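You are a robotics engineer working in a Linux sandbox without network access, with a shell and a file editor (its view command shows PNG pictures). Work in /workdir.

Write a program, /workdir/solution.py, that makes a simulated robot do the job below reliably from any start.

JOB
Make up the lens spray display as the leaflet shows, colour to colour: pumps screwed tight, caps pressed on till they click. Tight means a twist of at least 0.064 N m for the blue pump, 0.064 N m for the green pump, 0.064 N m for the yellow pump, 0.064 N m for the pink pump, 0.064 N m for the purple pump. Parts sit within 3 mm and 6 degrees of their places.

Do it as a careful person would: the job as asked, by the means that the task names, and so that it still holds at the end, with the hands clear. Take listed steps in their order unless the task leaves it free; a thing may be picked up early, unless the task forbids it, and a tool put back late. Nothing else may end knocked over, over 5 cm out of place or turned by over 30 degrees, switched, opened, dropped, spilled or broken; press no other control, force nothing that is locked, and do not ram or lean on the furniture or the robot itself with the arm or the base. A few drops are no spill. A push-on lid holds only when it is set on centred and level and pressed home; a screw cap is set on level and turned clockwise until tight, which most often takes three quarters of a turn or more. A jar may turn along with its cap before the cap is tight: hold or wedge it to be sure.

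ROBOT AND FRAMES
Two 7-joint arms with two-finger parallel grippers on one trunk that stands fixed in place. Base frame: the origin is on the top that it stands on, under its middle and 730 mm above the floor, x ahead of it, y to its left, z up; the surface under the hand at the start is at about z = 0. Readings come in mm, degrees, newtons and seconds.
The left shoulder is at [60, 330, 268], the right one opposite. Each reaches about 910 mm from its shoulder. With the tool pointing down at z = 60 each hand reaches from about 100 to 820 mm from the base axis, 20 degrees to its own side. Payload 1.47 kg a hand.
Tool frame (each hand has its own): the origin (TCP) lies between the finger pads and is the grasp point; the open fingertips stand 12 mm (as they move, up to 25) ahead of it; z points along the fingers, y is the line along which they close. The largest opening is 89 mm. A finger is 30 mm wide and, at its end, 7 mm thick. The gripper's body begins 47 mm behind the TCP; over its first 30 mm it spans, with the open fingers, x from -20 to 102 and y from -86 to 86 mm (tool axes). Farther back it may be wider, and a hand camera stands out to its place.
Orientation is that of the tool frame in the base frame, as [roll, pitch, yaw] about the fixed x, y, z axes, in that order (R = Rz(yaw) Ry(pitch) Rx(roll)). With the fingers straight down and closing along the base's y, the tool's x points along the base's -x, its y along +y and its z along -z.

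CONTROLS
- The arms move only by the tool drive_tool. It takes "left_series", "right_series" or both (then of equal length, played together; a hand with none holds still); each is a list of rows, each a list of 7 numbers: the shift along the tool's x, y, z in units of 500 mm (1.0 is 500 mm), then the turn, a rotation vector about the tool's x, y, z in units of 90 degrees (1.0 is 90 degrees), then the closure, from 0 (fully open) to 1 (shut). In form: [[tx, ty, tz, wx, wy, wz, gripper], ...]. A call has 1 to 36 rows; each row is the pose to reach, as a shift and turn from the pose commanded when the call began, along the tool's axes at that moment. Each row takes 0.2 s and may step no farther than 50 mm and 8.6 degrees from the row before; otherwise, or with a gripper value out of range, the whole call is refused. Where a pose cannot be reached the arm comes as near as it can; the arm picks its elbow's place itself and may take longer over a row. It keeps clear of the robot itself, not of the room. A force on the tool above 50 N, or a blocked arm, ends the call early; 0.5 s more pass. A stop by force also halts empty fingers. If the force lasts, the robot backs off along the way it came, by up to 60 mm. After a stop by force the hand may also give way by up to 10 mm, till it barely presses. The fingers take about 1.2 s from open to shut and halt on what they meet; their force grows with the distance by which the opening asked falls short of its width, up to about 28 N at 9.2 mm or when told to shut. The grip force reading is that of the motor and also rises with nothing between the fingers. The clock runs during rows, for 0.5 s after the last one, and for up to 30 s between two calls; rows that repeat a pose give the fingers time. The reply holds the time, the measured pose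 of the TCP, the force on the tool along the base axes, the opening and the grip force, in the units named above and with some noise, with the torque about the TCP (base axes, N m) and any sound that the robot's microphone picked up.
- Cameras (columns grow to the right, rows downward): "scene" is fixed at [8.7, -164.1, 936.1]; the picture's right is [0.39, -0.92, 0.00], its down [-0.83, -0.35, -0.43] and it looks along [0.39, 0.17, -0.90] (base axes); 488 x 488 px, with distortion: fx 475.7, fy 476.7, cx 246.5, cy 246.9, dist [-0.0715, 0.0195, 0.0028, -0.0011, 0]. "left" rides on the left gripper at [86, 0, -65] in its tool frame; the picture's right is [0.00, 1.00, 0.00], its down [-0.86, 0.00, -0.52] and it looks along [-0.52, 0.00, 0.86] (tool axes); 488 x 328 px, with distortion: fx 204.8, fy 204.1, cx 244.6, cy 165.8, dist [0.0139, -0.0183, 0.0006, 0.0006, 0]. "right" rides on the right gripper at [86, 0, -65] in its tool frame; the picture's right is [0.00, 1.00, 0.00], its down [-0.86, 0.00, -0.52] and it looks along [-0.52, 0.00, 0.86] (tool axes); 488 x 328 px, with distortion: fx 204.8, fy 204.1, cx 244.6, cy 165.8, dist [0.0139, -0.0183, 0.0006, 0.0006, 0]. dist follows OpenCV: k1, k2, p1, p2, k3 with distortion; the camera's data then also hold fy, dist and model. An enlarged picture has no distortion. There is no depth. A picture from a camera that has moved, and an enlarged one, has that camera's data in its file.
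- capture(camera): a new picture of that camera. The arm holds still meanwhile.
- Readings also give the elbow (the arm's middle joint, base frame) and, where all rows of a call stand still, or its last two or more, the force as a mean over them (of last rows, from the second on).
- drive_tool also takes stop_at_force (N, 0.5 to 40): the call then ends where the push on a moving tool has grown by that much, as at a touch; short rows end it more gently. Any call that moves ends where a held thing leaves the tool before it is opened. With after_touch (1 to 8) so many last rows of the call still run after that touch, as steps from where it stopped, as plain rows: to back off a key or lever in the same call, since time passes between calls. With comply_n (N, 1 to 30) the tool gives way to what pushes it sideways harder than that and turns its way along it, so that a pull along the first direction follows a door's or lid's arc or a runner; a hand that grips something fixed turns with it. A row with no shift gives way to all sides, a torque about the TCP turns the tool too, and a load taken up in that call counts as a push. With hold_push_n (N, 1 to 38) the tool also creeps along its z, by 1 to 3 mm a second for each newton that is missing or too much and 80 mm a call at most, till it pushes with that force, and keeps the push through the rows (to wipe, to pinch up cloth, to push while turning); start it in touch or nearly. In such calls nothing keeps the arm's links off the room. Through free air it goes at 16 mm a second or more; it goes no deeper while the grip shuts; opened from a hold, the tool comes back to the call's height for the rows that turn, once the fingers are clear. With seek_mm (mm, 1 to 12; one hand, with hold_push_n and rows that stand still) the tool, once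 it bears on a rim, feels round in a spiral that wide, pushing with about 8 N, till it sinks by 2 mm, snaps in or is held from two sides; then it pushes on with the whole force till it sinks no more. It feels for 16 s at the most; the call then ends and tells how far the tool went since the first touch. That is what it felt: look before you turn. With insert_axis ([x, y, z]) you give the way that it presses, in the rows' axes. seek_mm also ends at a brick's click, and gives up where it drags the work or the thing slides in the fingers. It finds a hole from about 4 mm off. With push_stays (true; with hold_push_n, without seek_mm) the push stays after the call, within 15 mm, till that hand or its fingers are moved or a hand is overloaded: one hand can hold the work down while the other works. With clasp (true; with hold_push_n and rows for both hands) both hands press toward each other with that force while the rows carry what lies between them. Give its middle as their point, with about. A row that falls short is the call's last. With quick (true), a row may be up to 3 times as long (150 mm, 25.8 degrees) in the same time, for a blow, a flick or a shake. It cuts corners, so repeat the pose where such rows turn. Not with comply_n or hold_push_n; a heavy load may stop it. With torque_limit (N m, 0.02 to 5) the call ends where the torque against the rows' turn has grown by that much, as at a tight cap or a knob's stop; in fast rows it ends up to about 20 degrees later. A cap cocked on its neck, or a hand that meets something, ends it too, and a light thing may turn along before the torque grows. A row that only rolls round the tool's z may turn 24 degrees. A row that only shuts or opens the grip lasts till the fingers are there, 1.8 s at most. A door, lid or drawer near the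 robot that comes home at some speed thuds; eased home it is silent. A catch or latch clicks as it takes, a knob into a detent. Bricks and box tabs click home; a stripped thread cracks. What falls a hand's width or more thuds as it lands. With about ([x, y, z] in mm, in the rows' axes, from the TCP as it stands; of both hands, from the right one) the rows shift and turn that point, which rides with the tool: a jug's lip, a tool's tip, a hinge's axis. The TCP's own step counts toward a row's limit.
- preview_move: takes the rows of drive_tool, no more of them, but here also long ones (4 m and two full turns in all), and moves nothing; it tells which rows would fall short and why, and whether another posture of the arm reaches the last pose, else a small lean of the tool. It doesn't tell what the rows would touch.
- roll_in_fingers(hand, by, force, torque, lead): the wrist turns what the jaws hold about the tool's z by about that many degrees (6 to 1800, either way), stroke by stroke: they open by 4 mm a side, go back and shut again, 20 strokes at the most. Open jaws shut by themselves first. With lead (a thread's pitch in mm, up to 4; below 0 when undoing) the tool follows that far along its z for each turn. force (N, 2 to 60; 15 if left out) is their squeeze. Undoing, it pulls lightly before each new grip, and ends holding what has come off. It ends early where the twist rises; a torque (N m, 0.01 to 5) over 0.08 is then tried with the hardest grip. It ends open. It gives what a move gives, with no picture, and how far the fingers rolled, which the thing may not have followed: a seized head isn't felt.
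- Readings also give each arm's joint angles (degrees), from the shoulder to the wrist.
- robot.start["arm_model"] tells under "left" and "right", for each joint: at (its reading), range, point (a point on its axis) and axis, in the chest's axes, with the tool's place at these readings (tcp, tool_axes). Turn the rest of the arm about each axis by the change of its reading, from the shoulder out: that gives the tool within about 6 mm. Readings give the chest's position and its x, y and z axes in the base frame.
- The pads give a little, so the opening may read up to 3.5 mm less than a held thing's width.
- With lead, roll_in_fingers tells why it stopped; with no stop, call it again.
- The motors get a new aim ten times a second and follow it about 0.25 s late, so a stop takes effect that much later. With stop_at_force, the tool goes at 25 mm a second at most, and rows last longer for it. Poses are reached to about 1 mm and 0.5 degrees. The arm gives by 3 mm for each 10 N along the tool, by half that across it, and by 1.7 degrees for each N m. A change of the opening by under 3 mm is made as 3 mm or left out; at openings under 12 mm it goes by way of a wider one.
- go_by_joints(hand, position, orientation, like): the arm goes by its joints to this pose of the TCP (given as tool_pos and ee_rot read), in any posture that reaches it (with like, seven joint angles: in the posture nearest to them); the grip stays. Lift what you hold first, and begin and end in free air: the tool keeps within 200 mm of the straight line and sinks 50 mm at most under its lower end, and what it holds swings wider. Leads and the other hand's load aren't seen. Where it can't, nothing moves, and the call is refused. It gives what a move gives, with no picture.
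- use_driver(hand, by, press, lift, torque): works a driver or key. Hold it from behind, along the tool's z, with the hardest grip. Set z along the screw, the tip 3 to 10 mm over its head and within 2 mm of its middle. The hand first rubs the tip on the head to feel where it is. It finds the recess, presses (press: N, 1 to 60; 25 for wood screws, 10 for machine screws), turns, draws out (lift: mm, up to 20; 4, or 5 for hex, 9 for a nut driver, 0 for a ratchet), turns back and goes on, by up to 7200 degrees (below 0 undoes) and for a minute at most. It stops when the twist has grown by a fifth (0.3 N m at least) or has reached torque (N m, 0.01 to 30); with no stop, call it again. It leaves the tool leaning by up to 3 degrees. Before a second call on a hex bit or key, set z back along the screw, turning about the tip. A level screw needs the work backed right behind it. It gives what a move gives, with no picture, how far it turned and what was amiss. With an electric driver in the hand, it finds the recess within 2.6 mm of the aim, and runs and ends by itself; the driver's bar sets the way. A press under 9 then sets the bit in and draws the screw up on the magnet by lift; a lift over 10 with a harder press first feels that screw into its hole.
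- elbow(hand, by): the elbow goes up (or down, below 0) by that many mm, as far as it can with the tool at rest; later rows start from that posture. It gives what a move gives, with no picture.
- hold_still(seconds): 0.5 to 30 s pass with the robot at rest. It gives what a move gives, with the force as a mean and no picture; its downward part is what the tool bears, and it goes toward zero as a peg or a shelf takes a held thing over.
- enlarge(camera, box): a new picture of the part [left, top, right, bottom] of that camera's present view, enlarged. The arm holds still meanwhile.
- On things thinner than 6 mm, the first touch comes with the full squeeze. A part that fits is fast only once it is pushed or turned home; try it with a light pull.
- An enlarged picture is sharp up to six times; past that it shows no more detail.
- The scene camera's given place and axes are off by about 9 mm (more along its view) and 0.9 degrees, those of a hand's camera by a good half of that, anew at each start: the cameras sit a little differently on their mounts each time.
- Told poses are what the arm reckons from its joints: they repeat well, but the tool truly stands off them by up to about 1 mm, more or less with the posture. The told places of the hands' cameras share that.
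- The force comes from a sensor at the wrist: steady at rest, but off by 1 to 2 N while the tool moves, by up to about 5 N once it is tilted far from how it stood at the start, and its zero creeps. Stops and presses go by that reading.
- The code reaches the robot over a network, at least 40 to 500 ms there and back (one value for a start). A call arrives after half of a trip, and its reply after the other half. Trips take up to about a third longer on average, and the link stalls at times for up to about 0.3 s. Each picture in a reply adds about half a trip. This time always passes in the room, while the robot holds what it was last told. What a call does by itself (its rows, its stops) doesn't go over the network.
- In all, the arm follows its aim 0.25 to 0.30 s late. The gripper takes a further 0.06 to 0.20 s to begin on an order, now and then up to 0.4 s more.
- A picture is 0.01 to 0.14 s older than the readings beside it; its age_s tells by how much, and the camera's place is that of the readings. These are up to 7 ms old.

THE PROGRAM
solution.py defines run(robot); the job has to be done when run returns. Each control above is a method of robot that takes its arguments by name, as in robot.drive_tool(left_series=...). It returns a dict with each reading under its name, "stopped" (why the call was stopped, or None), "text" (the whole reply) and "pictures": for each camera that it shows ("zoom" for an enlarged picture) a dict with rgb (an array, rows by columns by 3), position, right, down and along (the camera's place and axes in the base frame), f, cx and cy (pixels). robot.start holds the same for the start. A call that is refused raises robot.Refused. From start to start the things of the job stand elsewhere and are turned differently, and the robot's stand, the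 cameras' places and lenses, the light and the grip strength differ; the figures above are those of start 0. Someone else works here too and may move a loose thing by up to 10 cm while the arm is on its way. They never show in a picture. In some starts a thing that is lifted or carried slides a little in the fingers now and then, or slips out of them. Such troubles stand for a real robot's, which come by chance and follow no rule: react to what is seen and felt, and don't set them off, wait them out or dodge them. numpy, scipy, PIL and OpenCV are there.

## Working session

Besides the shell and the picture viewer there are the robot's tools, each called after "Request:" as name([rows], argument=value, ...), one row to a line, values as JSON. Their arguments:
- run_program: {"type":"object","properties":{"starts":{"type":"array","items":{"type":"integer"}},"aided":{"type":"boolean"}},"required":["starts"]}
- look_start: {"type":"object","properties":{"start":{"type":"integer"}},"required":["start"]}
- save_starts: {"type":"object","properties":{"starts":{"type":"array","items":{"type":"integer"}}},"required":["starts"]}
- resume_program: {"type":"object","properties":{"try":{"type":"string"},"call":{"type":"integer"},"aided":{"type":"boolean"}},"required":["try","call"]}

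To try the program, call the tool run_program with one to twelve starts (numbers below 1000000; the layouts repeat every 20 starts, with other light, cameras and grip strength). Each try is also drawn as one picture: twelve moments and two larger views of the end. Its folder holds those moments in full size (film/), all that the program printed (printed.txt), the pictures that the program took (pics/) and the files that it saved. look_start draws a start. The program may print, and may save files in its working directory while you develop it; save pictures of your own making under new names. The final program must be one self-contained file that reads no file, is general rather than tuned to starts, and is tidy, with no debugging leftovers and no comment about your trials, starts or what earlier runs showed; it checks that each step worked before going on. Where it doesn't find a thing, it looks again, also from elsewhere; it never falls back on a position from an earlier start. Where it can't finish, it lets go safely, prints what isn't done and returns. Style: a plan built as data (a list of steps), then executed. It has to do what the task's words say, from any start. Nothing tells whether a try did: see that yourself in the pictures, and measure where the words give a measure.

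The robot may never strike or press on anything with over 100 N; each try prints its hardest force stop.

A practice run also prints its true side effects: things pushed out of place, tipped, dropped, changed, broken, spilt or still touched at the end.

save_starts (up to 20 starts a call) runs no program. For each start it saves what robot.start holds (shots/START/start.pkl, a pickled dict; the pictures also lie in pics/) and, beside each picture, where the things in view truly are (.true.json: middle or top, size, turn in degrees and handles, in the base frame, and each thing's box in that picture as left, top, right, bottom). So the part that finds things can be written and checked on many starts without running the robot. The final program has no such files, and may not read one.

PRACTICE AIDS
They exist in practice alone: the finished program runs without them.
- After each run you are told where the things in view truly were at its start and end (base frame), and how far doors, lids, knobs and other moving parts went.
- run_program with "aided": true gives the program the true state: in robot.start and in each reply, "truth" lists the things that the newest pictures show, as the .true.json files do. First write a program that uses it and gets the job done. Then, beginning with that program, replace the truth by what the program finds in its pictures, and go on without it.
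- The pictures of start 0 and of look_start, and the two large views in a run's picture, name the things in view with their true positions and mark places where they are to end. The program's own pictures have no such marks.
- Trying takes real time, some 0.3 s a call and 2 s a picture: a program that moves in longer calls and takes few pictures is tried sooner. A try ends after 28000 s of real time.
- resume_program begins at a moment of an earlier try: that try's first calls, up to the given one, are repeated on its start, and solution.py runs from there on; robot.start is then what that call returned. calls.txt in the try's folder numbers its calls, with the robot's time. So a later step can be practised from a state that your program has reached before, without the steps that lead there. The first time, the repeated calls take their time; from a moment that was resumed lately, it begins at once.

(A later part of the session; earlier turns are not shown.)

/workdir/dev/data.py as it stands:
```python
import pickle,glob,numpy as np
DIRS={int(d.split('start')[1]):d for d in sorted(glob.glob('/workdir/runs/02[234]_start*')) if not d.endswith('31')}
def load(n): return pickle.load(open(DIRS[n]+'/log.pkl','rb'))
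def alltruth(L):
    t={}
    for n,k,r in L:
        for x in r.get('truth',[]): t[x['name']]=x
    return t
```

```bash
cd /workdir; cat src/i_steps.py src/j_plan.py; echo ------; cat dev/trace.py dev/build.sh dev/tr.sh dev/sub.py dev/rep.py dev/replay.py dev/slips.py; ls dev runs
```

```text
# ---------------------------------------------------------------- the steps

TIGHT_TWIST = 0.11      # N m
SCREW_OPENING = 32.0
SCREW_HOLDS = 36.0, 30.5    # the TCP's first and least height over the shoulder


def survey(bench, *_):
    """Looks the table over with both hands, sets the cameras right and finds everything."""
    for hand in bench.hands:
        if hand.pose[2, 3] < 310:
            hand.rise(320 - hand.pose[2, 3])
    bench.park(bench.hands[1])
    views = [view for more in bench.tour() for view in more]
    score, pose = find_block(views, bench.block)
    if score < LIKELY:
        raise Trouble("the block is not found")
    bench.move(bench.block, calibrate(views, pose))
    for thing in (bench.holder, bench.card):
        score, pose = bench.find(thing, views)
        if score < LIKELY:
            raise Trouble(f"the {thing} is not found")
        thing.pose, thing.lost = pose, False
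    bench.stand.pose = flat(*bench.card.pose[:2, 3], heading(bench.card.pose[:, 0]))
    leaflets = find_leaflets(views)
    if not leaflets:
        raise Trouble("the leaflet is not found")
    bench.fixtures = MAST + [solid for pose in leaflets for solid in Thing("leaflet").solids(pose)]
    bench.fixtures = bench.fixtures + find_clutter(views, bench.solids(), leaflets)
    bench.surveyed = True
    for part in bench.parts.values():
        bench.refind(part, views)


def clear_round_block(bench, *_):
    """Lays aside the parts that the fingers can get at now, but could not once the display stands."""
    seated = [solid for part in bench.parts.values() for solid in part.solids(bench.block.pose @ seat_of(part))]
    for part in bench.parts.values():
        if part.kind != "bottle" and not part.lost and norm(part.pose[:3, 3] - bench.block.pose[:3, 3]) < 220:
            others = bench.solids(bench.holder, *bench.parts.values())
            if not len(pick_costs(others + seated, part, AMPLE_GAP)[0]):
                lay_aside(bench, part, AMPLE_GAP)


def place(bench, part, insist):
    """Fetches a part and lowers it into its seat; gives the hand, which still holds it, its pose and what was heard."""
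    hand = fetch(bench, part, spins(part, bench.block.pose @ seat_of(part)), insist)
    return hand, *insert(bench, hand)


def seat_bottle(bench, bottle, insist):
    hand, pose, _ = place(bench, bottle, insist)
    let_go(bench, hand, pose)
    confirm(bench, hand, bottle)


def fit_pump(bench, pump, insist):
    if bench.parts["bottle", pump.colour] not in bench.done:
        raise Trouble("its bottle is not in its pocket")
    if not pump.base:
        hand, pose, _ = place(bench, pump, insist)
        let_go(bench, hand, pose)
        bench.put_on_block(pump)
    screw(bench, pump)


def screwing_stroke(bench, pump):
    """A hand, its posture over the pump and the turn that it has room for from there."""
    low = bench.block.pose @ POCKETS[pump.colour] @ shift(z=SHOULDER + SCREW_HOLDS[1] - 1)
    options = []
    for hand in bench.nearer_first(low):
        space, arm = bench.space(hand, SCREW_OPENING, pump), hand.arm
        clockwise = np.sign(arm.axes[6] @ arm.tool_upright[:3, 2])
        for posture in [p for yaw in (0, 180) for p in space.postures(down_to(low @ aim(yaw)), hand.joints)[:1]]:
            postures = np.tile(posture, (65, 1))
            postures[:, 6] = clockwise * np.arange(-160, 161, 5)
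            free = (space.hand_gap(shift(z=-HOVER) @ arm.tool(postures)) > 3) & (space.link_gap(postures) > 0)
            runs = np.flatnonzero(np.diff(np.r_[0, free, 0])).reshape(-1, 2)
            options += [(5.0 * (end - first - 1), hand, postures[first]) for first, end in runs]
        if max([angle for angle, *_ in options], default=0) >= 120:
            break
    angle, hand, posture = max(options, key=lambda option: option[0], default=(0, None, None))
    if angle < 30:
        raise Trouble(f"there is no room to turn the {pump}")
    return hand, posture, angle


def stands_down(bench, hand, pump):
    """Whether the collar of a pump between the open fingers is seen to be down on its bottle."""
    views = bench.look(hand, apply(pump.pose, pump.corners))
    score, height = offset_from(bench, views, sight_block(bench, hand, views), pump)
    return score > UNLIKELY and height < 2.5


def screw(bench, pump):
    """Turns a pump that stands on its bottle clockwise till it is down and twice holds the twist asked."""
    hand, posture, stroke = screwing_stroke(bench, pump)
    hand.grip(SCREW_OPENING)
    bench.travel(hand, [posture])
    yaw, before, home = heading(hand.pose[:, 0]) + 180, bench.block.pose, POCKETS[pump.colour] @ shift(z=SHOULDER)
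    foot = (sight_block(bench, hand, bench.look(hand, apply(pump.pose, pump.corners))) @ home)[:3, 3]
    if differ(before, bench.block.pose, 10, 5):
        raise Trouble("the block is not where it was")
    pump.pose = bench.block.pose @ home
    hold, turned, stops = SCREW_HOLDS[0], 0.0, 0
    while turned < 1500 and stops < 4:
        start = shift(*foot + (0, 0, hold)) @ aim(yaw)
        expect_free(hand.line(shift(z=max(0, hand.pose[2, 3] - start[2, 3])) @ start, start, stop_at_force=5))
        hand.grip(0)
        if not fills(pump, hand):
            hand.grip(SCREW_OPENING)
            bench.take_off_block(pump)
            raise Trouble(f"the {pump} is not on its bottle")
        wrist = hand.joints[6]
        stopped = hand.roll(stroke, 6 if stops else 12, hold_push_n=4, torque_limit=TIGHT_TWIST)["stopped"]
        angle, hold = abs(hand.joints[6] - wrist), max(SCREW_HOLDS[1], hand.pose[2, 3] - foot[2])
        hand.grip(SCREW_OPENING)
        if stopped and "torque" not in stopped:
            raise Trouble(stopped)
        turned, stops = turned + angle, (stops * (angle < 45) + 1) * bool(stopped)
        if stops > 1 and (turned > 640 or stands_down(bench, hand, pump)):
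            return expect_free(hand.rise(HOVER))
        hand.roll(-angle, 24)
    raise Trouble(f"the {pump} does not come down tight")


def press_cap(bench, cap, insist):
    if bench.parts["pump", cap.colour] not in bench.done:
        raise Trouble("its pump is not screwed on")
    hand, pose, heard = place(bench, cap, insist)
    for force in (10, 14):
        if "snap" not in heard:
            heard += hand.rise(-10, pace=1, stop_at_force=force)["text"]
    let_go(bench, hand, pose)
    confirm(bench, hand, cap)
    if "snap" not in heard:
        cap.base = None
        raise Trouble(f"the {cap} did not click")


def put_holder_back(bench, *_):
    home = bench.holder_home
    if home is not None and differ(home, bench.holder.pose, 5, 3) and not slide_holder(bench, home):
        raise Trouble("no hand can get at the holder")


def slot_card(bench, card, insist):
    hand, pose, _ = place(bench, card, insist)
    let_go(bench, hand, pose)
    bench.put_on_block(card)


def inspect(bench, *_):
    """Looks at the display from in front, to see that all is still where it was put."""
    block = bench.block.pose
    for hand, aside in product(bench.nearer_first(block), (0, 80, -80)):
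        eye = lookout(*apply(block, (aside, -190, 350)), heading(block[:, 1]), 10)
        postures = bench.space(hand, FULL_OPENING).postures([eye], hand.joints)
        if len(postures) and not hand.load:
            hand.grip(FULL_OPENING)
            bench.travel(hand, postures)
            views = bench.look(hand, apply(block @ SLOT, bench.card.corners * (1.2, 30, 1)))
            seen = sight_block(bench, hand, views)
            for part in bench.riders(bench.block):
                if part.kind in ("cap", "card"):
                    check_seated(bench, views, seen, part)
            return
    raise Trouble("no hand gets in front of the display")


def withdraw(bench, *_):
    for hand in bench.hands:
        if hand.load:
            unload(bench, hand)
        bench.park(hand)


# ---------------------------------------------------------------- the plan

MOST_TRIES = 6


@dataclass
class Step:
    """Steps of one stage may be done in any order."""
    stage: int
    action: object
    part: Thing = None
    tries: int = 0
    trouble: str = "it was not tried"

    def __str__(self):
        return self.action.__name__.replace("_", " ") + (f" ({self.part})" if self.part else "")

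    @property
    def subject(self):
        return self.part or self.action


def make_plan(bench):
    return [Step(1, survey),
            Step(2, clear_round_block),
            *[Step(3, seat_bottle, bench.parts["bottle", colour]) for colour in COLOURS],
            *[Step(4, fit_pump, bench.parts["pump", colour]) for colour in COLOURS],
            *[Step(5, press_cap, bench.parts["cap", colour]) for colour in COLOURS],
            Step(6, put_holder_back),
            Step(7, slot_card, bench.card),
            Step(8, inspect),
            Step(9, withdraw)]


def recover(bench):
    """After a trouble: gets the hands up and, but for the card, empty."""
    for hand in bench.hands:
        part = hand.load
        if part and not fills(part, hand):
            hand.load, part.pose, part.lost = None, None, True
        if hand.pose[2, 3] < (235 if part is bench.card else 165):
            hand.rise(HOVER)
    for hand in bench.hands:
        if hand.load and hand.load is not bench.card:
            unload(bench, hand)


def execute(bench, plan):
    """Does the steps stage by stage; one that meets trouble goes to the end of its stage."""
    troubled = False
    while pending := [step for step in plan if step.subject not in bench.done and step.tries < MOST_TRIES]:
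        step = min(pending, key=lambda step: (step.stage, step.tries))
        if step.stage > 1 and not bench.surveyed:
            break
        step.tries += 1
        try:
            if troubled:
                recover(bench)
            if bench.surveyed and any(thing.lost and (thing not in bench.missing or thing in (step.part, bench.block))
                                      for thing in bench.things):
                bench.search()
            step.action(bench, step.part, step.tries > 1)
            bench.done.add(step.subject)
            troubled = False
        except Trouble as trouble:
            step.trouble, troubled = str(trouble), True


def run(robot):
    bench = Bench(robot)
    plan = make_plan(bench)
    execute(bench, plan)
    undone = [step for step in plan if step.subject not in bench.done]
    for step in undone:
        print(f"Not done: {step}, since {step.trouble}.")
    if not undone:
        print("The display is made up.")
------


# ================= development trace
import pickle,time,traceback
np.set_printoptions(precision=1,suppress=True,linewidth=250)
LOG=[];NOTES=[];PR=[];TR=[];TRUTH={};NOW=[0]
def T(*a): TR.append(f'{len(LOG)+1:4d} {NOW[0]:6.1f} '+' '.join(f'{x:.2f}' if isinstance(x,(float,np.floating)) else str(x) for x in a))
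def P(*a): T(*a);print(TR[-1][:110]) if len(PR)<9 else 0;PR.append(0)
def six(D): return np.r_[D[:3,3],rotvec(D)]
_call=Link.call
def _c(self,control,**k):
    try: r=_call(self,control,**k)
    except Trouble as e: LOG.append((control,k,str(e)));T('REFUSED',str(e)[:200]);raise
    LOG.append((control,k,{a:({c:{x:y for x,y in p.items() if x!='rgb'} for c,p in b.items()} if a=='pictures' else b) for a,b in r.items()}))
    NOW[0]=r.get('t',NOW[0])
    for t in r.get('truth',[]): TRUTH[t['name']]=t
    if 'left_tool_pos' in r:
        h=k.get('hand') or ('left' if 'left_series' in k else 'right')
        extra=[l for l in r['text'].split('\n') if not l.startswith(('left_','right_','chest','t:')) and 'joints allow' not in l]
        if extra or 'hold_push_n' in k or 'stop_at_force' in k: T('   ',h[0],control[:5],{a:b for a,b in k.items() if 'series' not in a and a not in('position','orientation','like','insert_axis','hand')},np.array(r[h+'_tool_pos']),'w',r[h+'_gripper_width'],'F',np.array(r[h+'_contact_force']),'M',r[h+'_moment'],[e[:150] for e in extra])
    return r
Link.call=_c
def _wrap(owner,name,pre=None,post=None):
    f=owner[name] if isinstance(owner,dict) else getattr(owner,name)
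    def w(*a,**k):
        s=pre(*a) if pre else None
        r=f(*a,**k)
        if post: post(r,s,*a)
        return r
    w.__name__=name
    if isinstance(owner,dict): owner[name]=w
    else: setattr(owner,name,w)
G_=globals()
def err(t,pose=None):
    pose=t.pose if pose is None else pose
    n={'block':'counter block','card':'header card','holder':'pump holder'}.get(t.kind,str(t))
    if n not in TRUTH or pose is None: return ''
    return 'err '+str(apply(pose,[0,0,dict(bottle=38.5,pump=-7.25,cap=12,block=14,card=80,holder=28)[t.kind]])-TRUTH[n]['centre'])+f' tilt {lean(pose):.0f}/{TRUTH[n]["tilt"]}'
lam=lambda Q:round(float(np.degrees(np.arccos(np.clip(-Q[2,2],-1,1)))))
_wrap(G_,'take',lambda b,w,t,*o:T('TAKE',t,w.hand.name,'lean',lam(t.pose@w.grasp),lam(w.goal@w.grasp),'at',t.pose[:3,3]),lambda r,s,b,w,t,*o:T('  gripped',w.hand.width,six(inverse(w.grasp)@w.hand.grasp)))
def _rf(r,s,b,t,v,*a):
    d=six(inverse(s)@t.pose) if s is not None and t.pose is not None else np.zeros(6)
    if not a or r<.4 or abs(d[:3]).max()>2.5: (P if s is not None and (t.lost or abs(d[:3]).max()>10) else T)('  refind' if not a else '  watch',t,r,len(v),d,'LOST'*int(t.lost),err(t))
_wrap(Bench,'refind',lambda b,t,*a:t.pose,_rf)
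def _ih(r,s,v,p,tool,g,sol):
    NOTES.append(dict(i=len(LOG),n=2,kind=p.kind,colour=p.colour,tool=tool,grasp=g,solids=sol))
    (T if r is g else P)('  in hand',p,'same' if r is g else six(inverse(r)@g),err(p,tool@inverse(r)))
_wrap(G_,'match_in_hand',None,_ih)
_wrap(G_,'sight_block',None,lambda r,s,b,h,v:T('  sight',six(inverse(b.block.pose)@r)))
_wrap(G_,'offset_from',None,lambda r,s,b,v,bp,p:T('  offset',p,r[0],r[1],TRUTH.get(str(p),{}).get('centre'),TRUTH.get(str(p),{}).get('tilt')))
_wrap(G_,'unload',lambda b,h:P('unload',h.load))
_wrap(G_,'lay_aside',None,lambda r,s,b,p,*a:r and P('laid aside',p))
_wrap(G_,'slide_holder',lambda b,g:P('slide',(g-b.holder.pose)[:2,3]))
_wrap(G_,'screwing_stroke',None,lambda r,s,b,p:T('SCREW',p,r[0].name,r[2]))
_wrap(Bench,'search',lambda b:P('search',[str(t) for t in b.things if t.lost]))
_wrap(G_,'recover',lambda b:T('recover'))
_plan=make_plan
def make_plan(b):
    plan=_plan(b)
    def mk(f,s):
        def a(*x):
            T('STEP',s,s.tries)
            try: f(*x)
            except Trouble as e: (T if 'hard to get' in str(e) else P)('!!',s,':',e);raise
            finally: _save()
            if NOW[0]>LIMIT: raise SystemError('time')
        a.__name__=f.__name__;return a
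    for s in plan: s.action=mk(s.action,s)
    return [s for s in plan if s.stage<=LAST]
LIMIT=2500;LAST=99
def _save(): open('trace.txt','w').write('\n'.join(TR)+'\n')
_run=run
def run(robot):
    t0=time.process_time()
    try: _run(robot)
    except Exception: print(traceback.format_exc()[-900:])
    finally:
        seeks=sum('seek_mm' in k for _,k,_ in LOG);print('calls',len(LOG),'t',NOW[0],'cpu',round(time.process_time()-t0),'seeks',seeks)
        _save();pickle.dump(NOTES,open('notes.pkl','wb'));pickle.dump([('start',{},{a:b for a,b in robot.start.items() if a!='pictures'})]+LOG,open('log.pkl','wb'))
cd /workdir; cat src/[a-z]_*.py dev/trace.py > solution.py; [ -n "$1" ] && echo "$1" >> solution.py; python3 -c "exec(open('solution.py').read())"
# usage: tr.sh run from to [width]
sed 's/the commanded pose.*//; s/the force on the tool changed by as much as was asked/force/; s/stopped in row/st/; s/{.stop_at_force.: \([0-9.]*\)}/f\1/; s/ (left hand)//; s/ (right hand)//' /workdir/runs/$1/trace.txt | awk -v a=$2 -v b=$3 '$1>=a && $1<=b' | cut -c1-${4:-170}
def sub(f,*pairs):
    s=open('/workdir/src/'+f).read()
    for a,b in pairs:
        assert s.count(a)==1,(f,a,s.count(a))
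        s=s.replace(a,b)
    open('/workdir/src/'+f,'w').write(s)
def swap(f,first,last,new):
    """replace from the line starting with first up to (not including) the line starting with last"""
    s=open('/workdir/src/'+f).read();i=s.index(first);j=s.index(last,i+1) if last else len(s)
    open('/workdir/src/'+f,'w').write(s[:i]+new+s[j:])
"""views of a traced run (rgb from the PNGs), cameras calibrated as in the run"""
exec(open('/workdir/dev/off.py').read())
import os
def runlog(d):
    L=pickle.load(open(f'/workdir/runs/{d}/log.pkl','rb'))
    return L
def view_at(d,L,i,H):
    """i: call number (1-based)"""
    a,k,r=L[i];last=next(L[j][2] for j in range(i,-1,-1) if not isinstance(L[j][2],str) and 'left_tool_pos' in L[j][2])
    h=H[k['camera']];h.set(last);name,p=list(r['pictures'].items())[0]
    allf=sorted([f for f in glob.glob(f'/workdir/runs/{d}/pics/*.png') if not os.path.basename(f).startswith('000')],key=lambda f:int(os.path.basename(f).split('_')[0]))
    n=sum(len(x[2].get('pictures',{})) for x in L[1:i] if not isinstance(x[2],str))
    fs=[allf[n]];assert fs[0].endswith(name+'.png'),(fs,name)
    p=dict(p,rgb=np.array(Image.open(fs[0]).convert('RGB')))
    v=View(p,h,NO_ARM);v.box=k.get('box');v.i=i;v.truth={t['name']:t for t in r.get('truth',[])};return v
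def shots(L): return [i for i,(a,k,r) in enumerate(L) if a in('capture','enlarge') and not isinstance(r,str) and k['camera']!='scene']
def opened(d):
    L=runlog(d);H={n:FH(n) for n in HANDS};c=f'/tmp/cal_{d}.pkl'
    if os.path.exists(c):
        m,blk=pickle.load(open(c,'rb'))
        for n in H: H[n].mount,H[n].cast=m[n]
    else:
        V=[view_at(d,L,i,H) for i in shots(L)[:24]]
        blk=calibrate(V,find_block(V,Thing('block'))[1]);pickle.dump(({n:(H[n].mount,H[n].cast) for n in H},blk),open(c,'wb'))
    return L,H,blk
"""replays a run's replies to its own solution.py; hook(ns) may wrap functions"""
import pickle,glob,os,numpy as np
from PIL import Image
class End(BaseException): pass
class Player:
    class Refused(Exception): pass
    def __init__(s,d,upto=10**9):
        s.L=pickle.load(open(f'/workdir/runs/{d}/log.pkl','rb'));s.i=0;s.n=0;s.start=s.L[0][2];s.upto=min(upto,len(s.L)-1)
        s.files=sorted([f for f in glob.glob(f'/workdir/runs/{d}/pics/*.png') if not os.path.basename(f).startswith('000')],key=lambda f:int(os.path.basename(f).split('_')[0]))
    def __getattr__(s,name):
        def f(**k):
            s.i+=1
            if s.i>s.upto: raise End()
            a,k0,r=s.L[s.i]
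            if a!=name: print('DIVERGED at',s.i,a,name);raise End()
            if isinstance(r,str): raise s.Refused(r)
            r=dict(r);pics={}
            for c,p in r.get('pictures',{}).items(): pics[c]=dict(p,rgb=np.array(Image.open(s.files[s.n]).convert('RGB')));s.n+=1
            r['pictures']=pics;return r
        return f
def replay(d,hook,upto=10**9,src=None):
    ns={'__name__':'builtins'};txt=src or open(f'/workdir/runs/{d}/solution.py').read();exec(compile(txt,'sol','exec'),ns)
    ns['_save']=lambda:0;ns['print']=lambda *a,**k:0
    R=Player(d,upto);hook(ns,R)
    try: ns.get('_run',ns['run'])(R)
    except (End,SystemError): pass
    return ns,R
"""truth of held things in the tool frame, and jumps of resting things"""
import sys,pickle,numpy as np
from scipy.spatial.transform import Rotation as R
np.set_printoptions(precision=1,suppress=True,linewidth=200)
def tool(r,h):
    T=np.eye(4);T[:3,3]=r[h+'_tool_pos'];T[:3,:3]=R.from_euler('xyz',r[h+'_ee_rot'],degrees=True).as_matrix();return T
for d in sys.argv[1:]:
    L=pickle.load(open(d+'/log.pkl','rb'));TR={};held={};last=L[0][2];print(d)
    for i,(a,k,r) in enumerate(L):
        if isinstance(r,str): continue
        if 'left_tool_pos' in r: last=r
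        new={t['name']:t for t in r.get('truth',[])} if 'pictures' in r and r['pictures'] else {}
        for n,t in new.items():
            if n in TR and n not in [x[0] for x in held.values()] and not TR[n].get('h') and np.linalg.norm(np.subtract(t['centre'],TR[n]['centre']))>6: print('   ',i,'JUMP',n,TR[n]['centre'],t['centre'])
        TR.update(new)
        for h in('left','right'):
            rows=k.get(h+'_series')
            if rows:
                g=rows[-1][6]
                if g>.999 and h not in held:
                    T=tool(r,h);c=min((t for t in TR.values()),key=lambda t:np.linalg.norm(np.array(t['centre'])-T[:3,3])-40*('card' in t['name']))
                    held[h]=(c['name'],np.linalg.inv(T)@np.r_[c['centre'],1],[],i)
                elif g<.999 and h in held:
                    n,c0,o,i0=held.pop(h);TR[n]=dict(TR[n],h=1)
                    if o: print(i0,n,h[0],' '.join(o))
            if h in held and held[h][0] in new and a=='capture':
                n,c0,o,i0=held[h];o.append(str(((np.linalg.inv(tool(last,h))@np.r_[new[n]['centre'],1])-c0)[[0,2]]).replace(' ',',').replace(',,',',').replace('[,','['))
dev:
alldry.sh
base.py
build.sh
data.py
dry.py
e1.py
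e2.py
e3.py
e4.py
fake.py
fakeall.py
map.py
off.py
rect.py
rep.py
replay.py
slips.py
sub.py
t.py
tr.sh
trace.py
world.pkl

runs:
002_start2
003_start2
004_start2
005_start2
006_start2
007_start2
008_start2
009_start2
010_start2
011_start2
012_start2
013_start2
014_start2
015_start2
016_start2
017_start2
018_start2
019_start2
020_start2
021_start2
022_start20
022_start21
022_start23
022_start28
023_start22
023_start24
023_start25
023_start26
023_start27
023_start29
023_start30
023_start31
023_start32
023_start33
023_start34
023_start35
024_start36
024_start37
024_start38
024_start39
025_start26
026_start20
026_start22
026_start25
026_start30
027_start40
027_start41
027_start42
027_start43
027_start44
027_start45
027_start46
027_start47
027_start48
027_start49
027_start50
027_start51
```

```bash
cd /workdir; for s in 40 41 43 44 45 46 48 49 50; do echo == $s; grep -E '!!|search|unload|laid aside|slide|LOST' runs/027_start$s/trace.txt | head -14 | cut -c1-150; done; du -sh runs; df -h . | tail -1
```

```text
== 40
 167  350.5 !! fit pump (blue pump) : drive_tool was refused: the rows must be a list of 1 to 36 entries
 206  429.6 !! fit pump (green pump) : drive_tool was refused: the rows must be a list of 1 to 36 entries
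 221  459.5   watch block 0.08 3 [ 0.  0.  0. -0.  0. -0.] LOST err [ 1.8  3.  -0.4] tilt 0/0
 221  459.5 !! fit pump (yellow pump) : the block is not where it was
 221  459.5 unload yellow pump
 231  477.7 search ['block']
 279  570.4 !! fit pump (pink pump) : drive_tool was refused: the rows must be a list of 1 to 36 entries
 322  661.6 !! fit pump (purple pump) : drive_tool was refused: the rows must be a list of 1 to 36 entries
 330  672.6   watch block 0.11 4 [ 0.  0.  0.  0. -0.  0.] LOST err [ 0.4 -0.2 -0.4] tilt 0/0
 330  672.6 !! fit pump (blue pump) : the block is not where it was
 330  672.6 search ['block']
 339  692.0   watch block 0.19 6 [ 0.  0.  0.  0. -0.  0.] LOST err [ 0.4 -0.2 -0.4] tilt 0/0
 343  701.6   watch block 0.20 9 [ 0.  0.  0.  0. -0.  0.] LOST err [ 0.4 -0.2 -0.4] tilt 0/0
 347  711.1   watch block 0.20 12 [ 0.  0.  0.  0. -0.  0.] LOST err [ 0.4 -0.2 -0.4] tilt 0/0
== 41
  52  115.8 laid aside yellow cap
 136  304.0 !! seat bottle (purple bottle) : the fingers did not shut on the purple bottle as they should
 146  316.7 !! seat bottle (purple bottle) : the fingers did not shut on the purple bottle as they should
 154  330.7 !! seat bottle (purple bottle) : the fingers did not shut on the purple bottle as they should
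 162  348.1 !! seat bottle (purple bottle) : the fingers did not shut on the purple bottle as they should
 170  363.6 !! seat bottle (purple bottle) : the fingers did not shut on the purple bottle as they should
 176  370.0   refind purple bottle 0.32 2 [ 0.  0. -0. -0. -0.  0.] LOST err [-34.4  -3.3  24.5] tilt 0/90
 176  370.0 !! seat bottle (purple bottle) : the purple bottle is not where it was
 176  370.0 search ['purple bottle']
 185  386.1   watch purple bottle 0.18 6 [ 0.  0. -0. -0. -0.  0.] LOST err [-34.4  -3.3  24.5] tilt 0/90
 189  397.4   watch purple bottle 0.18 9 [ 0.  0. -0. -0. -0.  0.] LOST err [-34.4  -3.3  24.5] tilt 0/90
 193  410.1   watch purple bottle 0.19 12 [ 0.  0. -0. -0. -0.  0.] LOST err [-34.4  -3.3  24.5] tilt 0/90
 198  427.2   watch purple bottle 0.19 15 [ 0.  0. -0. -0. -0.  0.] LOST err [-34.4  -3.3  24.5] tilt 0/90
 202  446.0   watch purple bottle 0.18 18 [ 0.  0. -0. -0. -0.  0.] LOST err [-34.4  -3.3  24.5] tilt 0/90
== 43
 100  185.1 !! seat bottle (pink bottle) : the fingers did not shut on the pink bottle as they should
 129  237.6 !! seat bottle (pink bottle) : the fingers did not shut on the pink bottle as they should
 139  249.8 !! seat bottle (pink bottle) : the fingers did not shut on the pink bottle as they should
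 150  271.6 !! seat bottle (pink bottle) : the fingers did not shut on the pink bottle as they should
 160  291.9 !! seat bottle (pink bottle) : the fingers did not shut on the pink bottle as they should
 168  309.3 !! seat bottle (pink bottle) : the fingers did not shut on the pink bottle as they should
 208  394.4 !! fit pump (blue pump) : drive_tool was refused: the rows must be a list of 1 to 36 entries
 238  438.6 !! fit pump (green pump) : the green pump does not go into its place
 239  440.0 unload green pump
 252  460.9 !! fit pump (yellow pump) : the yellow pump is not where it was
 253  462.8 !! fit pump (pink pump) : its bottle is not in its pocket
 253  462.8 !! fit pump (purple pump) : the purple pump is hard to get at
 260  477.7 !! fit pump (blue pump) : the blue pump is not on its bottle
 261  479.2 search ['blue pump']
== 44
 164  321.7 !! fit pump (blue pump) : drive_tool was refused: the rows must be a list of 1 to 36 entries
 165  323.2 !! fit pump (green pump) : the green pump is hard to get at
 203  403.0 !! fit pump (yellow pump) : drive_tool was refused: the rows must be a list of 1 to 36 entries
 210  414.1 !! fit pump (pink pump) : the hand met something on its way down to the pink pump
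 211  415.7 !! fit pump (purple pump) : the purple pump is hard to get at
 219  428.2 !! fit pump (blue pump) : the blue pump is not on its bottle
 220  429.7 search ['blue pump']
 229  446.0   watch blue pump 0.28 6 [ 0.  0.  0. -0. -0.  0.] LOST err [-80.   -4.7  39.5] tilt 0/122
 233  456.9   watch blue pump 0.24 9 [ 0.  0.  0. -0. -0.  0.] LOST err [-80.   -4.7  39.5] tilt 0/122
 237  470.4   watch blue pump 0.25 12 [ 0.  0.  0. -0. -0.  0.] LOST err [-80.   -4.7  39.5] tilt 0/122
 241  486.5   watch blue pump 0.25 15 [ 0.  0.  0. -0. -0.  0.] LOST err [-80.   -4.7  39.5] tilt 0/122
 245  508.2   watch blue pump 0.25 18 [ 0.  0.  0. -0. -0.  0.] LOST err [-80.   -4.7  39.5] tilt 0/122
 249  528.0   watch blue pump 0.23 21 [ 0.  0.  0. -0. -0.  0.] LOST err [-80.   -4.7  39.5] tilt 0/122
 253  547.7   watch blue pump 0.23 24 [ 0.  0.  0. -0. -0.  0.] LOST err [-80.   -4.7  39.5] tilt 0/122
== 45
 124  240.2 !! fit pump (blue pump) : the blue pump is hard to get at
 124  240.2 !! fit pump (green pump) : the green pump is hard to get at
 161  322.6 !! fit pump (yellow pump) : drive_tool was refused: the rows must be a list of 1 to 36 entries
 193  372.9 !! fit pump (pink pump) : the pink pump does not go into its place
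 194  374.5 unload pink pump
 212  407.3 !! fit pump (purple pump) : the fingers did not shut on the purple pump as they should
 213  409.0 slide [48.   0.2]
 229  434.1 !! fit pump (blue pump) : the blue pump is not where it was
 234  441.1   watch purple pump 0.23 2 [ 0.  0.  0.  0.  0. -0.] LOST err [ 9.3 66.2 -5.6] tilt 90/105
 234  441.1 !! fit pump (green pump) : the green pump is not where it was
 235  444.4 search ['purple pump']
 253  477.2 !! fit pump (yellow pump) : the yellow pump is not on its bottle
 254  478.7 search ['yellow pump']
 263  485.7   watch yellow pump 0.35 6 [ 0.  0.  0.  0.  0. -0.] LOST err [-75.5   0.   37.7] tilt 0/126
== 46
 156  285.0 !! fit pump (blue pump) : the blue pump does not go into its place
 157  286.5 unload blue pump
 167  302.1 !! fit pump (green pump) : the green pump is hard to get at
 207  384.2 !! fit pump (yellow pump) : drive_tool was refused: the rows must be a list of 1 to 36 entries
 212  391.1 !! fit pump (pink pump) : the pink pump is not where it was
 213  393.6 !! fit pump (purple pump) : the purple pump is hard to get at
 250  474.2 !! fit pump (blue pump) : drive_tool was refused: the rows must be a list of 1 to 36 entries
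 251  475.9 slide [-32.  -0.]
 292  546.5 !! fit pump (green pump) : the green pump does not go into its place
 293  548.0 unload green pump
 309  580.8 !! fit pump (yellow pump) : the yellow pump is not on its bottle
 310  582.3 search ['yellow pump']
 319  589.7   watch yellow pump 0.13 6 [ 0.  0.  0.  0. -0.  0.] LOST err [  3.2 -26.   -7.7] tilt 0/34
 323  599.6   watch yellow pump 0.08 9 [ 0.  0.  0.  0. -0.  0.] LOST err [  3.2 -26.   -7.7] tilt 0/34
== 48
 160  323.8 !! fit pump (blue pump) : drive_tool was refused: the rows must be a list of 1 to 36 entries
 198  404.7 !! fit pump (green pump) : drive_tool was refused: the rows must be a list of 1 to 36 entries
 199  406.2 !! fit pump (yellow pump) : the yellow pump is hard to get at
 237  494.1 !! fit pump (pink pump) : drive_tool was refused: the rows must be a list of 1 to 36 entries
 283  583.7 !! fit pump (purple pump) : drive_tool was refused: the rows must be a list of 1 to 36 entries
 291  594.2   watch block 0.13 4 [-0.  0.  0.  0.  0. -0.] LOST err [ 0.2  0.4 -0.4] tilt 0/0
 291  594.2 !! fit pump (blue pump) : the block is not where it was
 291  594.2 search ['block']
 301  613.8   watch block 0.26 6 [-0.  0.  0.  0.  0. -0.] LOST err [ 0.2  0.4 -0.4] tilt 0/0
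 305  620.0   watch block 0.27 9 [-0.  0.  0.  0.  0. -0.] LOST err [ 0.2  0.4 -0.4] tilt 0/0
 309  629.8   watch block 0.26 12 [-0.  0.  0.  0.  0. -0.] LOST err [ 0.2  0.4 -0.4] tilt 0/0
 314  641.5   watch block 0.25 15 [-0.  0.  0.  0.  0. -0.] LOST err [ 0.2  0.4 -0.4] tilt 0/0
 318  653.1   watch block 0.25 18 [-0.  0.  0.  0.  0. -0.] LOST err [ 0.2  0.4 -0.4] tilt 0/0
 322  662.0   watch block 0.25 21 [-0.  0.  0.  0.  0. -0.] LOST err [ 0.2  0.4 -0.4] tilt 0/0
== 49
 166  367.6 !! fit pump (blue pump) : drive_tool was refused: the rows must be a list of 1 to 36 entries
 167  369.5 !! fit pump (green pump) : the green pump is hard to get at
 211  464.2 !! fit pump (yellow pump) : drive_tool was refused: the rows must be a list of 1 to 36 entries
 216  473.1 !! fit pump (pink pump) : the pink pump is not where it was
 255  564.1 !! fit pump (purple pump) : drive_tool was refused: the rows must be a list of 1 to 36 entries
 266  585.9 !! fit pump (blue pump) : the blue pump is not on its bottle
 267  587.5 search ['blue pump']
 289  650.8   watch blue pump 0.38 15 [0. 0. 0. 0. 0. 0.] LOST err [-116.2  -59.7   52. ] tilt 0/90
 293  669.2   watch blue pump 0.38 18 [0. 0. 0. 0. 0. 0.] LOST err [-116.2  -59.7   52. ] tilt 0/90
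 297  685.8   watch blue pump 0.39 21 [0. 0. 0. 0. 0. 0.] LOST err [-116.2  -59.7   52. ] tilt 0/90
 301  705.1 slide [-23.9 -20.1]
 350  826.9 !! fit pump (green pump) : drive_tool was refused: the rows must be a list of 1 to 36 entries
 363  844.9 !! fit pump (yellow pump) : drive_tool was refused: the rows must be a list of 1 to 36 entries
 364  846.7 !! fit pump (pink pump) : no hand can get at the pink pump
== 50
  43   96.5 !! seat bottle (blue bottle) : stopped (left hand): the held thing left the tool; the commanded pose is now the measured one
  43   96.5 search ['blue bottle']
  52  108.7   watch blue bottle 0.15 6 [0. 0. 0. 0. 0. 0.] LOST 
  56  120.2   watch blue bottle 0.14 9 [0. 0. 0. 0. 0. 0.] LOST 
  60  133.6   watch blue bottle 0.09 12 [0. 0. 0. 0. 0. 0.] LOST 
  64  148.6   watch blue bottle 0.10 15 [0. 0. 0. 0. 0. 0.] LOST 
  68  167.2   watch blue bottle 0.10 18 [0. 0. 0. 0. 0. 0.] LOST 
  72  182.9   watch blue bottle 0.08 21 [0. 0. 0. 0. 0. 0.] LOST 
  76  201.7   watch blue bottle 0.07 24 [0. 0. 0. 0. 0. 0.] LOST 
 151  370.3 search ['blue bottle']
 161  387.4   watch blue bottle 0.14 6 [0. 0. 0. 0. 0. 0.] LOST 
 165  398.6   watch blue bottle 0.12 9 [0. 0. 0. 0. 0. 0.] LOST 
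 169  410.6   watch blue bottle 0.13 12 [0. 0. 0. 0. 0. 0.] LOST 
 174  425.9   watch blue bottle 0.16 15 [0. 0. 0. 0. 0. 0.] LOST 
3.1G	runs
/dev/vda        252G  4.5G   77G   6% /
```

```bash
cd /workdir; cat dev/off.py | head -60; cat mont.py; ls runs/027_start42 runs/027_start42/pics | head -40; ls -la --time-style=full-iso runs/027_start*/trace.txt runs/026_start*/trace.txt
```

```text
"""offline helpers: exec the sources, build views from logs"""
import sys,glob,time;sys.path[:0]=['/workdir/dev','/workdir']
for f in sorted(glob.glob('/workdir/src/[a-z]_*.py')): exec(compile(open(f).read(),f,'exec'))
from data import *
from mont import mont
from PIL import Image
np.set_printoptions(precision=2,suppress=True,linewidth=200)
class FH:
    def __init__(s,name): s.name=name;s.mount=None;s.cast=None
    def set(s,r):
        s.pose=shift(*r[s.name+'_tool_pos']);s.pose[:3,:3]=Rotation.from_euler('xyz',r[s.name+'_ee_rot'],degrees=True).as_matrix();s.width=r[s.name+'_gripper_width']
def views_of(L,H=None):
    H=H or {n:FH(n) for n in HANDS};out=[];last=None
    for i,(a,k,r) in enumerate(L):
        if 'left_tool_pos' in r: last=r
        if a in('capture','enlarge') and k['camera']!='scene':
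            h=H[k['camera']];h.set(last);v=View(list(r['pictures'].values())[0],h,NO_ARM);v.box=k.get('box');v.i=i;v.truth={t['name']:t for t in r.get('truth',[])};out.append(v)
    return H,out
def draw(v,items,scale=2,solids=(),reach=None,gain=1.3):
    im=np.clip(255*(v.rgb/255)**(1/gain),0,255).astype(np.uint8);im[v.blind,0]=np.minimum(im[v.blind,0].astype(int)+25,255)
    im=cv2.resize(im,None,fx=scale,fy=scale,interpolation=cv2.INTER_CUBIC)
    for e,p in items:
        _,i,loc,out=e.shown(v,p[None],solids)
        for u,o in zip(v.pixels(loc),out):
            a=(u+.5)*scale-.5;cv2.line(im,tuple((a*16).astype(int).tolist()),tuple(((a+o*2.5)*16).astype(int).tolist()),(255,0,0),1,cv2.LINE_AA,4)
    return Image.fromarray(im)
def tpose(t): return flat(t['centre'][0],t['centre'][1],t['yaw'])

def survey_views(n):
    L=load(n);H,V=views_of(L);T=alltruth(L);cal=pickle.load(open('/tmp/cal.pkl','rb'))[n]
    for k in H:H[k].mount=cal[0][k]
    for v in V:v.mask()
    return H,V,T,cal[1]
def crop(v,items,X,half,size=300,solids=(),gain=1.3):
    l=apply(inverse(v.pose),X);u=v.pixels(l);r=half*v.focal/l[2];k=size/2/r
    M=np.array([[k,0,size/2-k*u[0]],[0,k,size/2-k*u[1]]])
    im=np.clip(255*(v.rgb/255)**(1/gain),0,255).astype(np.uint8);im[v.blind,0]=np.minimum(im[v.blind,0].astype(int)+25,255)
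    im=cv2.warpAffine(im,M,(size,size),flags=cv2.INTER_CUBIC)
    for e,p in items:
        _,i,loc,out=e.shown(v,p[None],solids)
        for a,o in zip(v.pixels(loc)@M[:,:2].T+M[:,2],out):
            cv2.line(im,tuple((a*16).astype(int).tolist()),tuple(((a+o*2)*16).astype(int).tolist()),(255,0,0),1,cv2.LINE_AA,4)
    return Image.fromarray(im)
def bestview(V,X,k=0):
    c=[v for v in V if v.sees(np.array([X])).all()]
    return sorted(c,key=lambda v:-v.focal/norm(v.pose[:3,3]-X))[min(k,len(c)-1)]
import sys
from PIL import Image
def mont(files,out,cols=3,scale=1):
    ims=[Image.open(f).convert('RGB') if isinstance(f,str) else f for f in files]
    w=max(i.size[0] for i in ims);h=max(i.size[1] for i in ims)
    rows=(len(ims)+cols-1)//cols
    W=Image.new('RGB',(w*cols,h*rows))
    for k,i in enumerate(ims): W.paste(i,((k%cols)*w,(k//cols)*h))
    if scale!=1: W=W.resize((int(W.size[0]*scale),int(W.size[1]*scale)),Image.LANCZOS)
    W.save(out)
if __name__=='__main__':
    mont(sys.argv[4:],sys.argv[1],int(sys.argv[2]),float(sys.argv[3]))
runs/027_start42:
calls.txt
film
film.png
log.pkl
notes.pkl
pics
printed.txt
solution.py
trace.txt

runs/027_start42/pics:
000_left.json
000_left.png
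000_right.json
000_right.png
000_scene.json
000_scene.png
004_left.json
004_left.png
005_zoom.json
005_zoom.png
006_zoom.json
006_zoom.png
009_left.json
009_left.png
010_zoom.json
010_zoom.png
011_zoom.json
011_zoom.png
014_left.json
014_left.png
015_zoom.json
015_zoom.png
016_zoom.json
016_zoom.png
019_left.json
019_left.png
020_zoom.json
020_zoom.png
-rw-r--r-- 1 agent agent  31761 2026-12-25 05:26:39.512526950 +0000 runs/026_start20/trace.txt
-rw-r--r-- 1 agent agent  45809 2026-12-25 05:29:08.645276228 +0000 runs/026_start22/trace.txt
-rw-r--r-- 1 agent agent  29977 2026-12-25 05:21:16.757410328 +0000 runs/026_start25/trace.txt
-rw-r--r-- 1 agent agent  40770 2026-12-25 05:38:44.338486046 +0000 runs/026_start30/trace.txt
-rw-r--r-- 1 agent agent 140430 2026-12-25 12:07:53.345912715 +0000 runs/027_start40/trace.txt
-rw-r--r-- 1 agent agent 104779 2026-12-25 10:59:13.340961820 +0000 runs/027_start41/trace.txt
-rw-r--r-- 1 agent agent   6842 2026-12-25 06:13:14.520990004 +0000 runs/027_start42/trace.txt
-rw-r--r-- 1 agent agent  47747 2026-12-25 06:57:29.264056083 +0000 runs/027_start43/trace.txt
-rw-r--r-- 1 agent agent 159991 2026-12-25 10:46:23.129668082 +0000 runs/027_start44/trace.txt
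-rw-r--r-- 1 agent agent 106038 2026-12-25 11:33:52.731421975 +0000 runs/027_start45/trace.txt
-rw-r--r-- 1 agent agent  88354 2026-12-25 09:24:07.416093437 +0000 runs/027_start46/trace.txt
-rw-r--r-- 1 agent agent  77219 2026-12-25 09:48:31.144858557 +0000 runs/027_start47/trace.txt
-rw-r--r-- 1 agent agent  91080 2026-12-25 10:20:31.530068133 +0000 runs/027_start48/trace.txt
-rw-r--r-- 1 agent agent  46713 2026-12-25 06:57:23.716109965 +0000 runs/027_start49/trace.txt
-rw-r--r-- 1 agent agent  50709 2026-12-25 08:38:25.237826390 +0000 runs/027_start50/trace.txt
-rw-r--r-- 1 agent agent    538 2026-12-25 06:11:44.118468674 +0000 runs/027_start51/trace.txt
```

```bash
cd /workdir; cat runs/027_start51/trace.txt; head -30 runs/027_start42/trace.txt | cut -c1-200; cat runs/027_start51/printed.txt | head -20; python3 mont.py /tmp/a.png 3 1 runs/027_start42/pics/{004_left,009_left,014_left,019_left}.png runs/027_start42/pics/000_scene.png runs/027_start51/pics/000_scene.png
```

```text
   1    0.0 STEP survey 1
  35   48.7 !! survey : the block is not found
  35   48.7 recover
  35   48.7 STEP survey 2
  68   86.4 !! survey : the block is not found
  68   86.4 recover
  68   86.4 STEP survey 3
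 100  122.5 !! survey : the block is not found
 100  122.5 recover
 100  122.5 STEP survey 4
 132  158.0 !! survey : the block is not found
 132  158.0 recover
 132  158.0 STEP survey 5
 164  202.9 !! survey : the block is not found
 164  202.9 recover
 164  202.9 STEP survey 6
 192  245.6 !! survey : the block is not found
   1    0.0 STEP survey 1
   2    5.9     r go_by {} [ 330.3 -326.4  321.3] w 88.80 F [0.5 0.3 0.1] M [-0.03, 0.07, -0.01] ['head pan, tilt: [2.7, 62.2]']
   3    8.4     l go_by {} [533.7 115.8 327.5] w 88.80 F [0.1 0.4 0. ] M [-0.03, 0.01, 0.02] ['head pan, tilt: [2.7, 62.2]']
   7   18.1     l go_by {} [348.5   8.2 277.9] w 88.80 F [-0.4  0.5  0.2] M [-0.06, -0.06, -0.01] ['head pan, tilt: [2.7, 62.2]']
  11   27.0     l go_by {} [240.1 153.2 277.9] w 88.80 F [-0.2 -0.1 -0.1] M [0.02, -0.03, -0.01] ['head pan, tilt: [2.7, 62.2]']
  15   34.9     l go_by {} [330.1 326.2 320.7] w 88.80 F [-0.1  0.   0. ] M [0.0, -0.01, 0.0] ['head pan, tilt: [2.7, 62.2]']
  19   42.9     r go_by {} [ 240.1 -153.3  277.2] w 88.80 F [0.3 0.2 0.4] M [-0.02, 0.02, 0.01] ['head pan, tilt: [2.7, 62.2]']
  23   51.9     r go_by {} [348.6 -38.2 277.4] w 88.80 F [0.6 0.3 0. ] M [-0.03, 0.08, -0.02] ['head pan, tilt: [2.7, 62.2]']
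  27   56.3     r go_by {} [ 533.9 -156.3  328.3] w 88.80 F [ 0.3  0.4 -0.1] M [-0.04, 0.05, 0.01] ['head pan, tilt: [2.7, 62.2]']
  31   61.4     r go_by {} [ 330.2 -326.1  320.4] w 88.80 F [0.5 0.5 0.1] M [-0.06, 0.07, -0.01] ['head pan, tilt: [2.7, 62.2]']
  34   61.4 !! survey : the block is not found
  34   61.4 recover
  34   61.4 STEP survey 2
  35   70.5     l go_by {} [545.8 115.8 316.2] w 88.80 F [-0.2  0.4  0. ] M [-0.05, -0.03, 0.02] ['head pan, tilt: [2.7, 62.2]']
  39   74.9     l go_by {} [349.3  11.7 290.4] w 88.80 F [-0.2  0.5  0.3] M [-0.07, -0.03, 0.02] ['head pan, tilt: [2.7, 62.2]']
  43   80.1     l go_by {} [267.3 131.7 321.5] w 88.80 F [-0.4  0.4  0.4] M [-0.05, -0.07, 0.0] ['head pan, tilt: [2.7, 62.2]']
  44   81.8     l go_by {} [247.5 138.7 281.2] w 88.80 F [-0.1 -0.1  0.1] M [0.01, -0.03, -0.01] ['head pan, tilt: [2.7, 62.2]']
  48   89.8     l go_by {} [329.7 326.1 321.3] w 88.80 F [-0.1  0.3  0.4] M [-0.04, -0.03, 0.0] ['head pan, tilt: [2.7, 62.2]']
  52   97.9     r go_by {} [ 264.3 -133.3  270.7] w 88.80 F [ 0.6 -0.2  0.3] M [0.03, 0.08, 0.0] ['head pan, tilt: [2.7, 62.2]']
  56  107.0     r go_by {} [325.6 -43.8 265.6] w 88.80 F [0.5 0.4 0.1] M [-0.04, 0.06, -0.02] ['head pan, tilt: [2.7, 62.2]']
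  60  111.3     r go_by {} [ 522.  -139.6  314.9] w 88.80 F [0.5 0.  0.5] M [0.03, 0.03, -0.02] ['head pan, tilt: [2.7, 62.2]']
  64  116.1     r go_by {} [ 329.6 -326.5  320.8] w 88.80 F [0.5 0.1 0.4] M [0.0, 0.08, -0.01] ['head pan, tilt: [2.7, 62.2]']
  67  116.1 !! survey : the block is not found
  67  116.1 recover
  67  116.1 STEP survey 3
  68  122.0     l go_by {} [545.3 128.2 328.5] w 88.80 F [-0.1  0.2  0.5] M [-0.04, -0.05, 0.02] ['head pan, tilt: [2.7, 62.2]']
  72  126.5     l go_by {} [357.9  37.  274.8] w 88.80 F [-0.4  0.4 -0.3] M [-0.03, -0.04, 0.0] ['head pan, tilt: [2.7, 62.2]']
  76  135.2     l go_by {} [228.2 140.1 274.4] w 88.80 F [0.  0.1 0.1] M [-0.01, 0.0, 0.0] ['head pan, tilt: [2.7, 62.2]']
  80  142.9     l go_by {} [330.5 326.5 321.6] w 88.80 F [-0.3  0.1  0.1] M [-0.01, -0.05, -0.01] ['head pan, tilt: [2.7, 62.2]']
  84  150.8     r go_by {} [ 245.9 -183.4  286.6] w 88.80 F [ 0.4 -0.3  0.4] M [0.06, 0.04, 0.0] ['head pan, tilt: [2.7, 62.2]']
  35   48.7 !! survey : the block is not found
  68   86.4 !! survey : the block is not found
 100  122.5 !! survey : the block is not found
 132  158.0 !! survey : the block is not found
 164  202.9 !! survey : the block is not found
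 192  245.6 !! survey : the block is not found
Not done: survey, since the block is not found.
Not done: clear round block, since it was not tried.
Not done: seat bottle (blue bottle), since it was not tried.
Not done: seat bottle (green bottle), since it was not tried.
Not done: seat bottle (yellow bottle), since it was not tried.
Not done: seat bottle (pink bottle), since it was not tried.
Not done: seat bottle (purple bottle), since it was not tried.
Not done: fit pump (blue pump), since it was not tried.
Not done: fit pump (green pump), since it was not tried.
Not done: fit pump (yellow pump), since it was not tried.
Not done: fit pump (pink pump), since it was not tried.
Not done: fit pump (purple pump), since it was not tried.
Not done: press cap (blue cap), since it was not tried.
Not done: press cap (green cap), since it was not tried.
```

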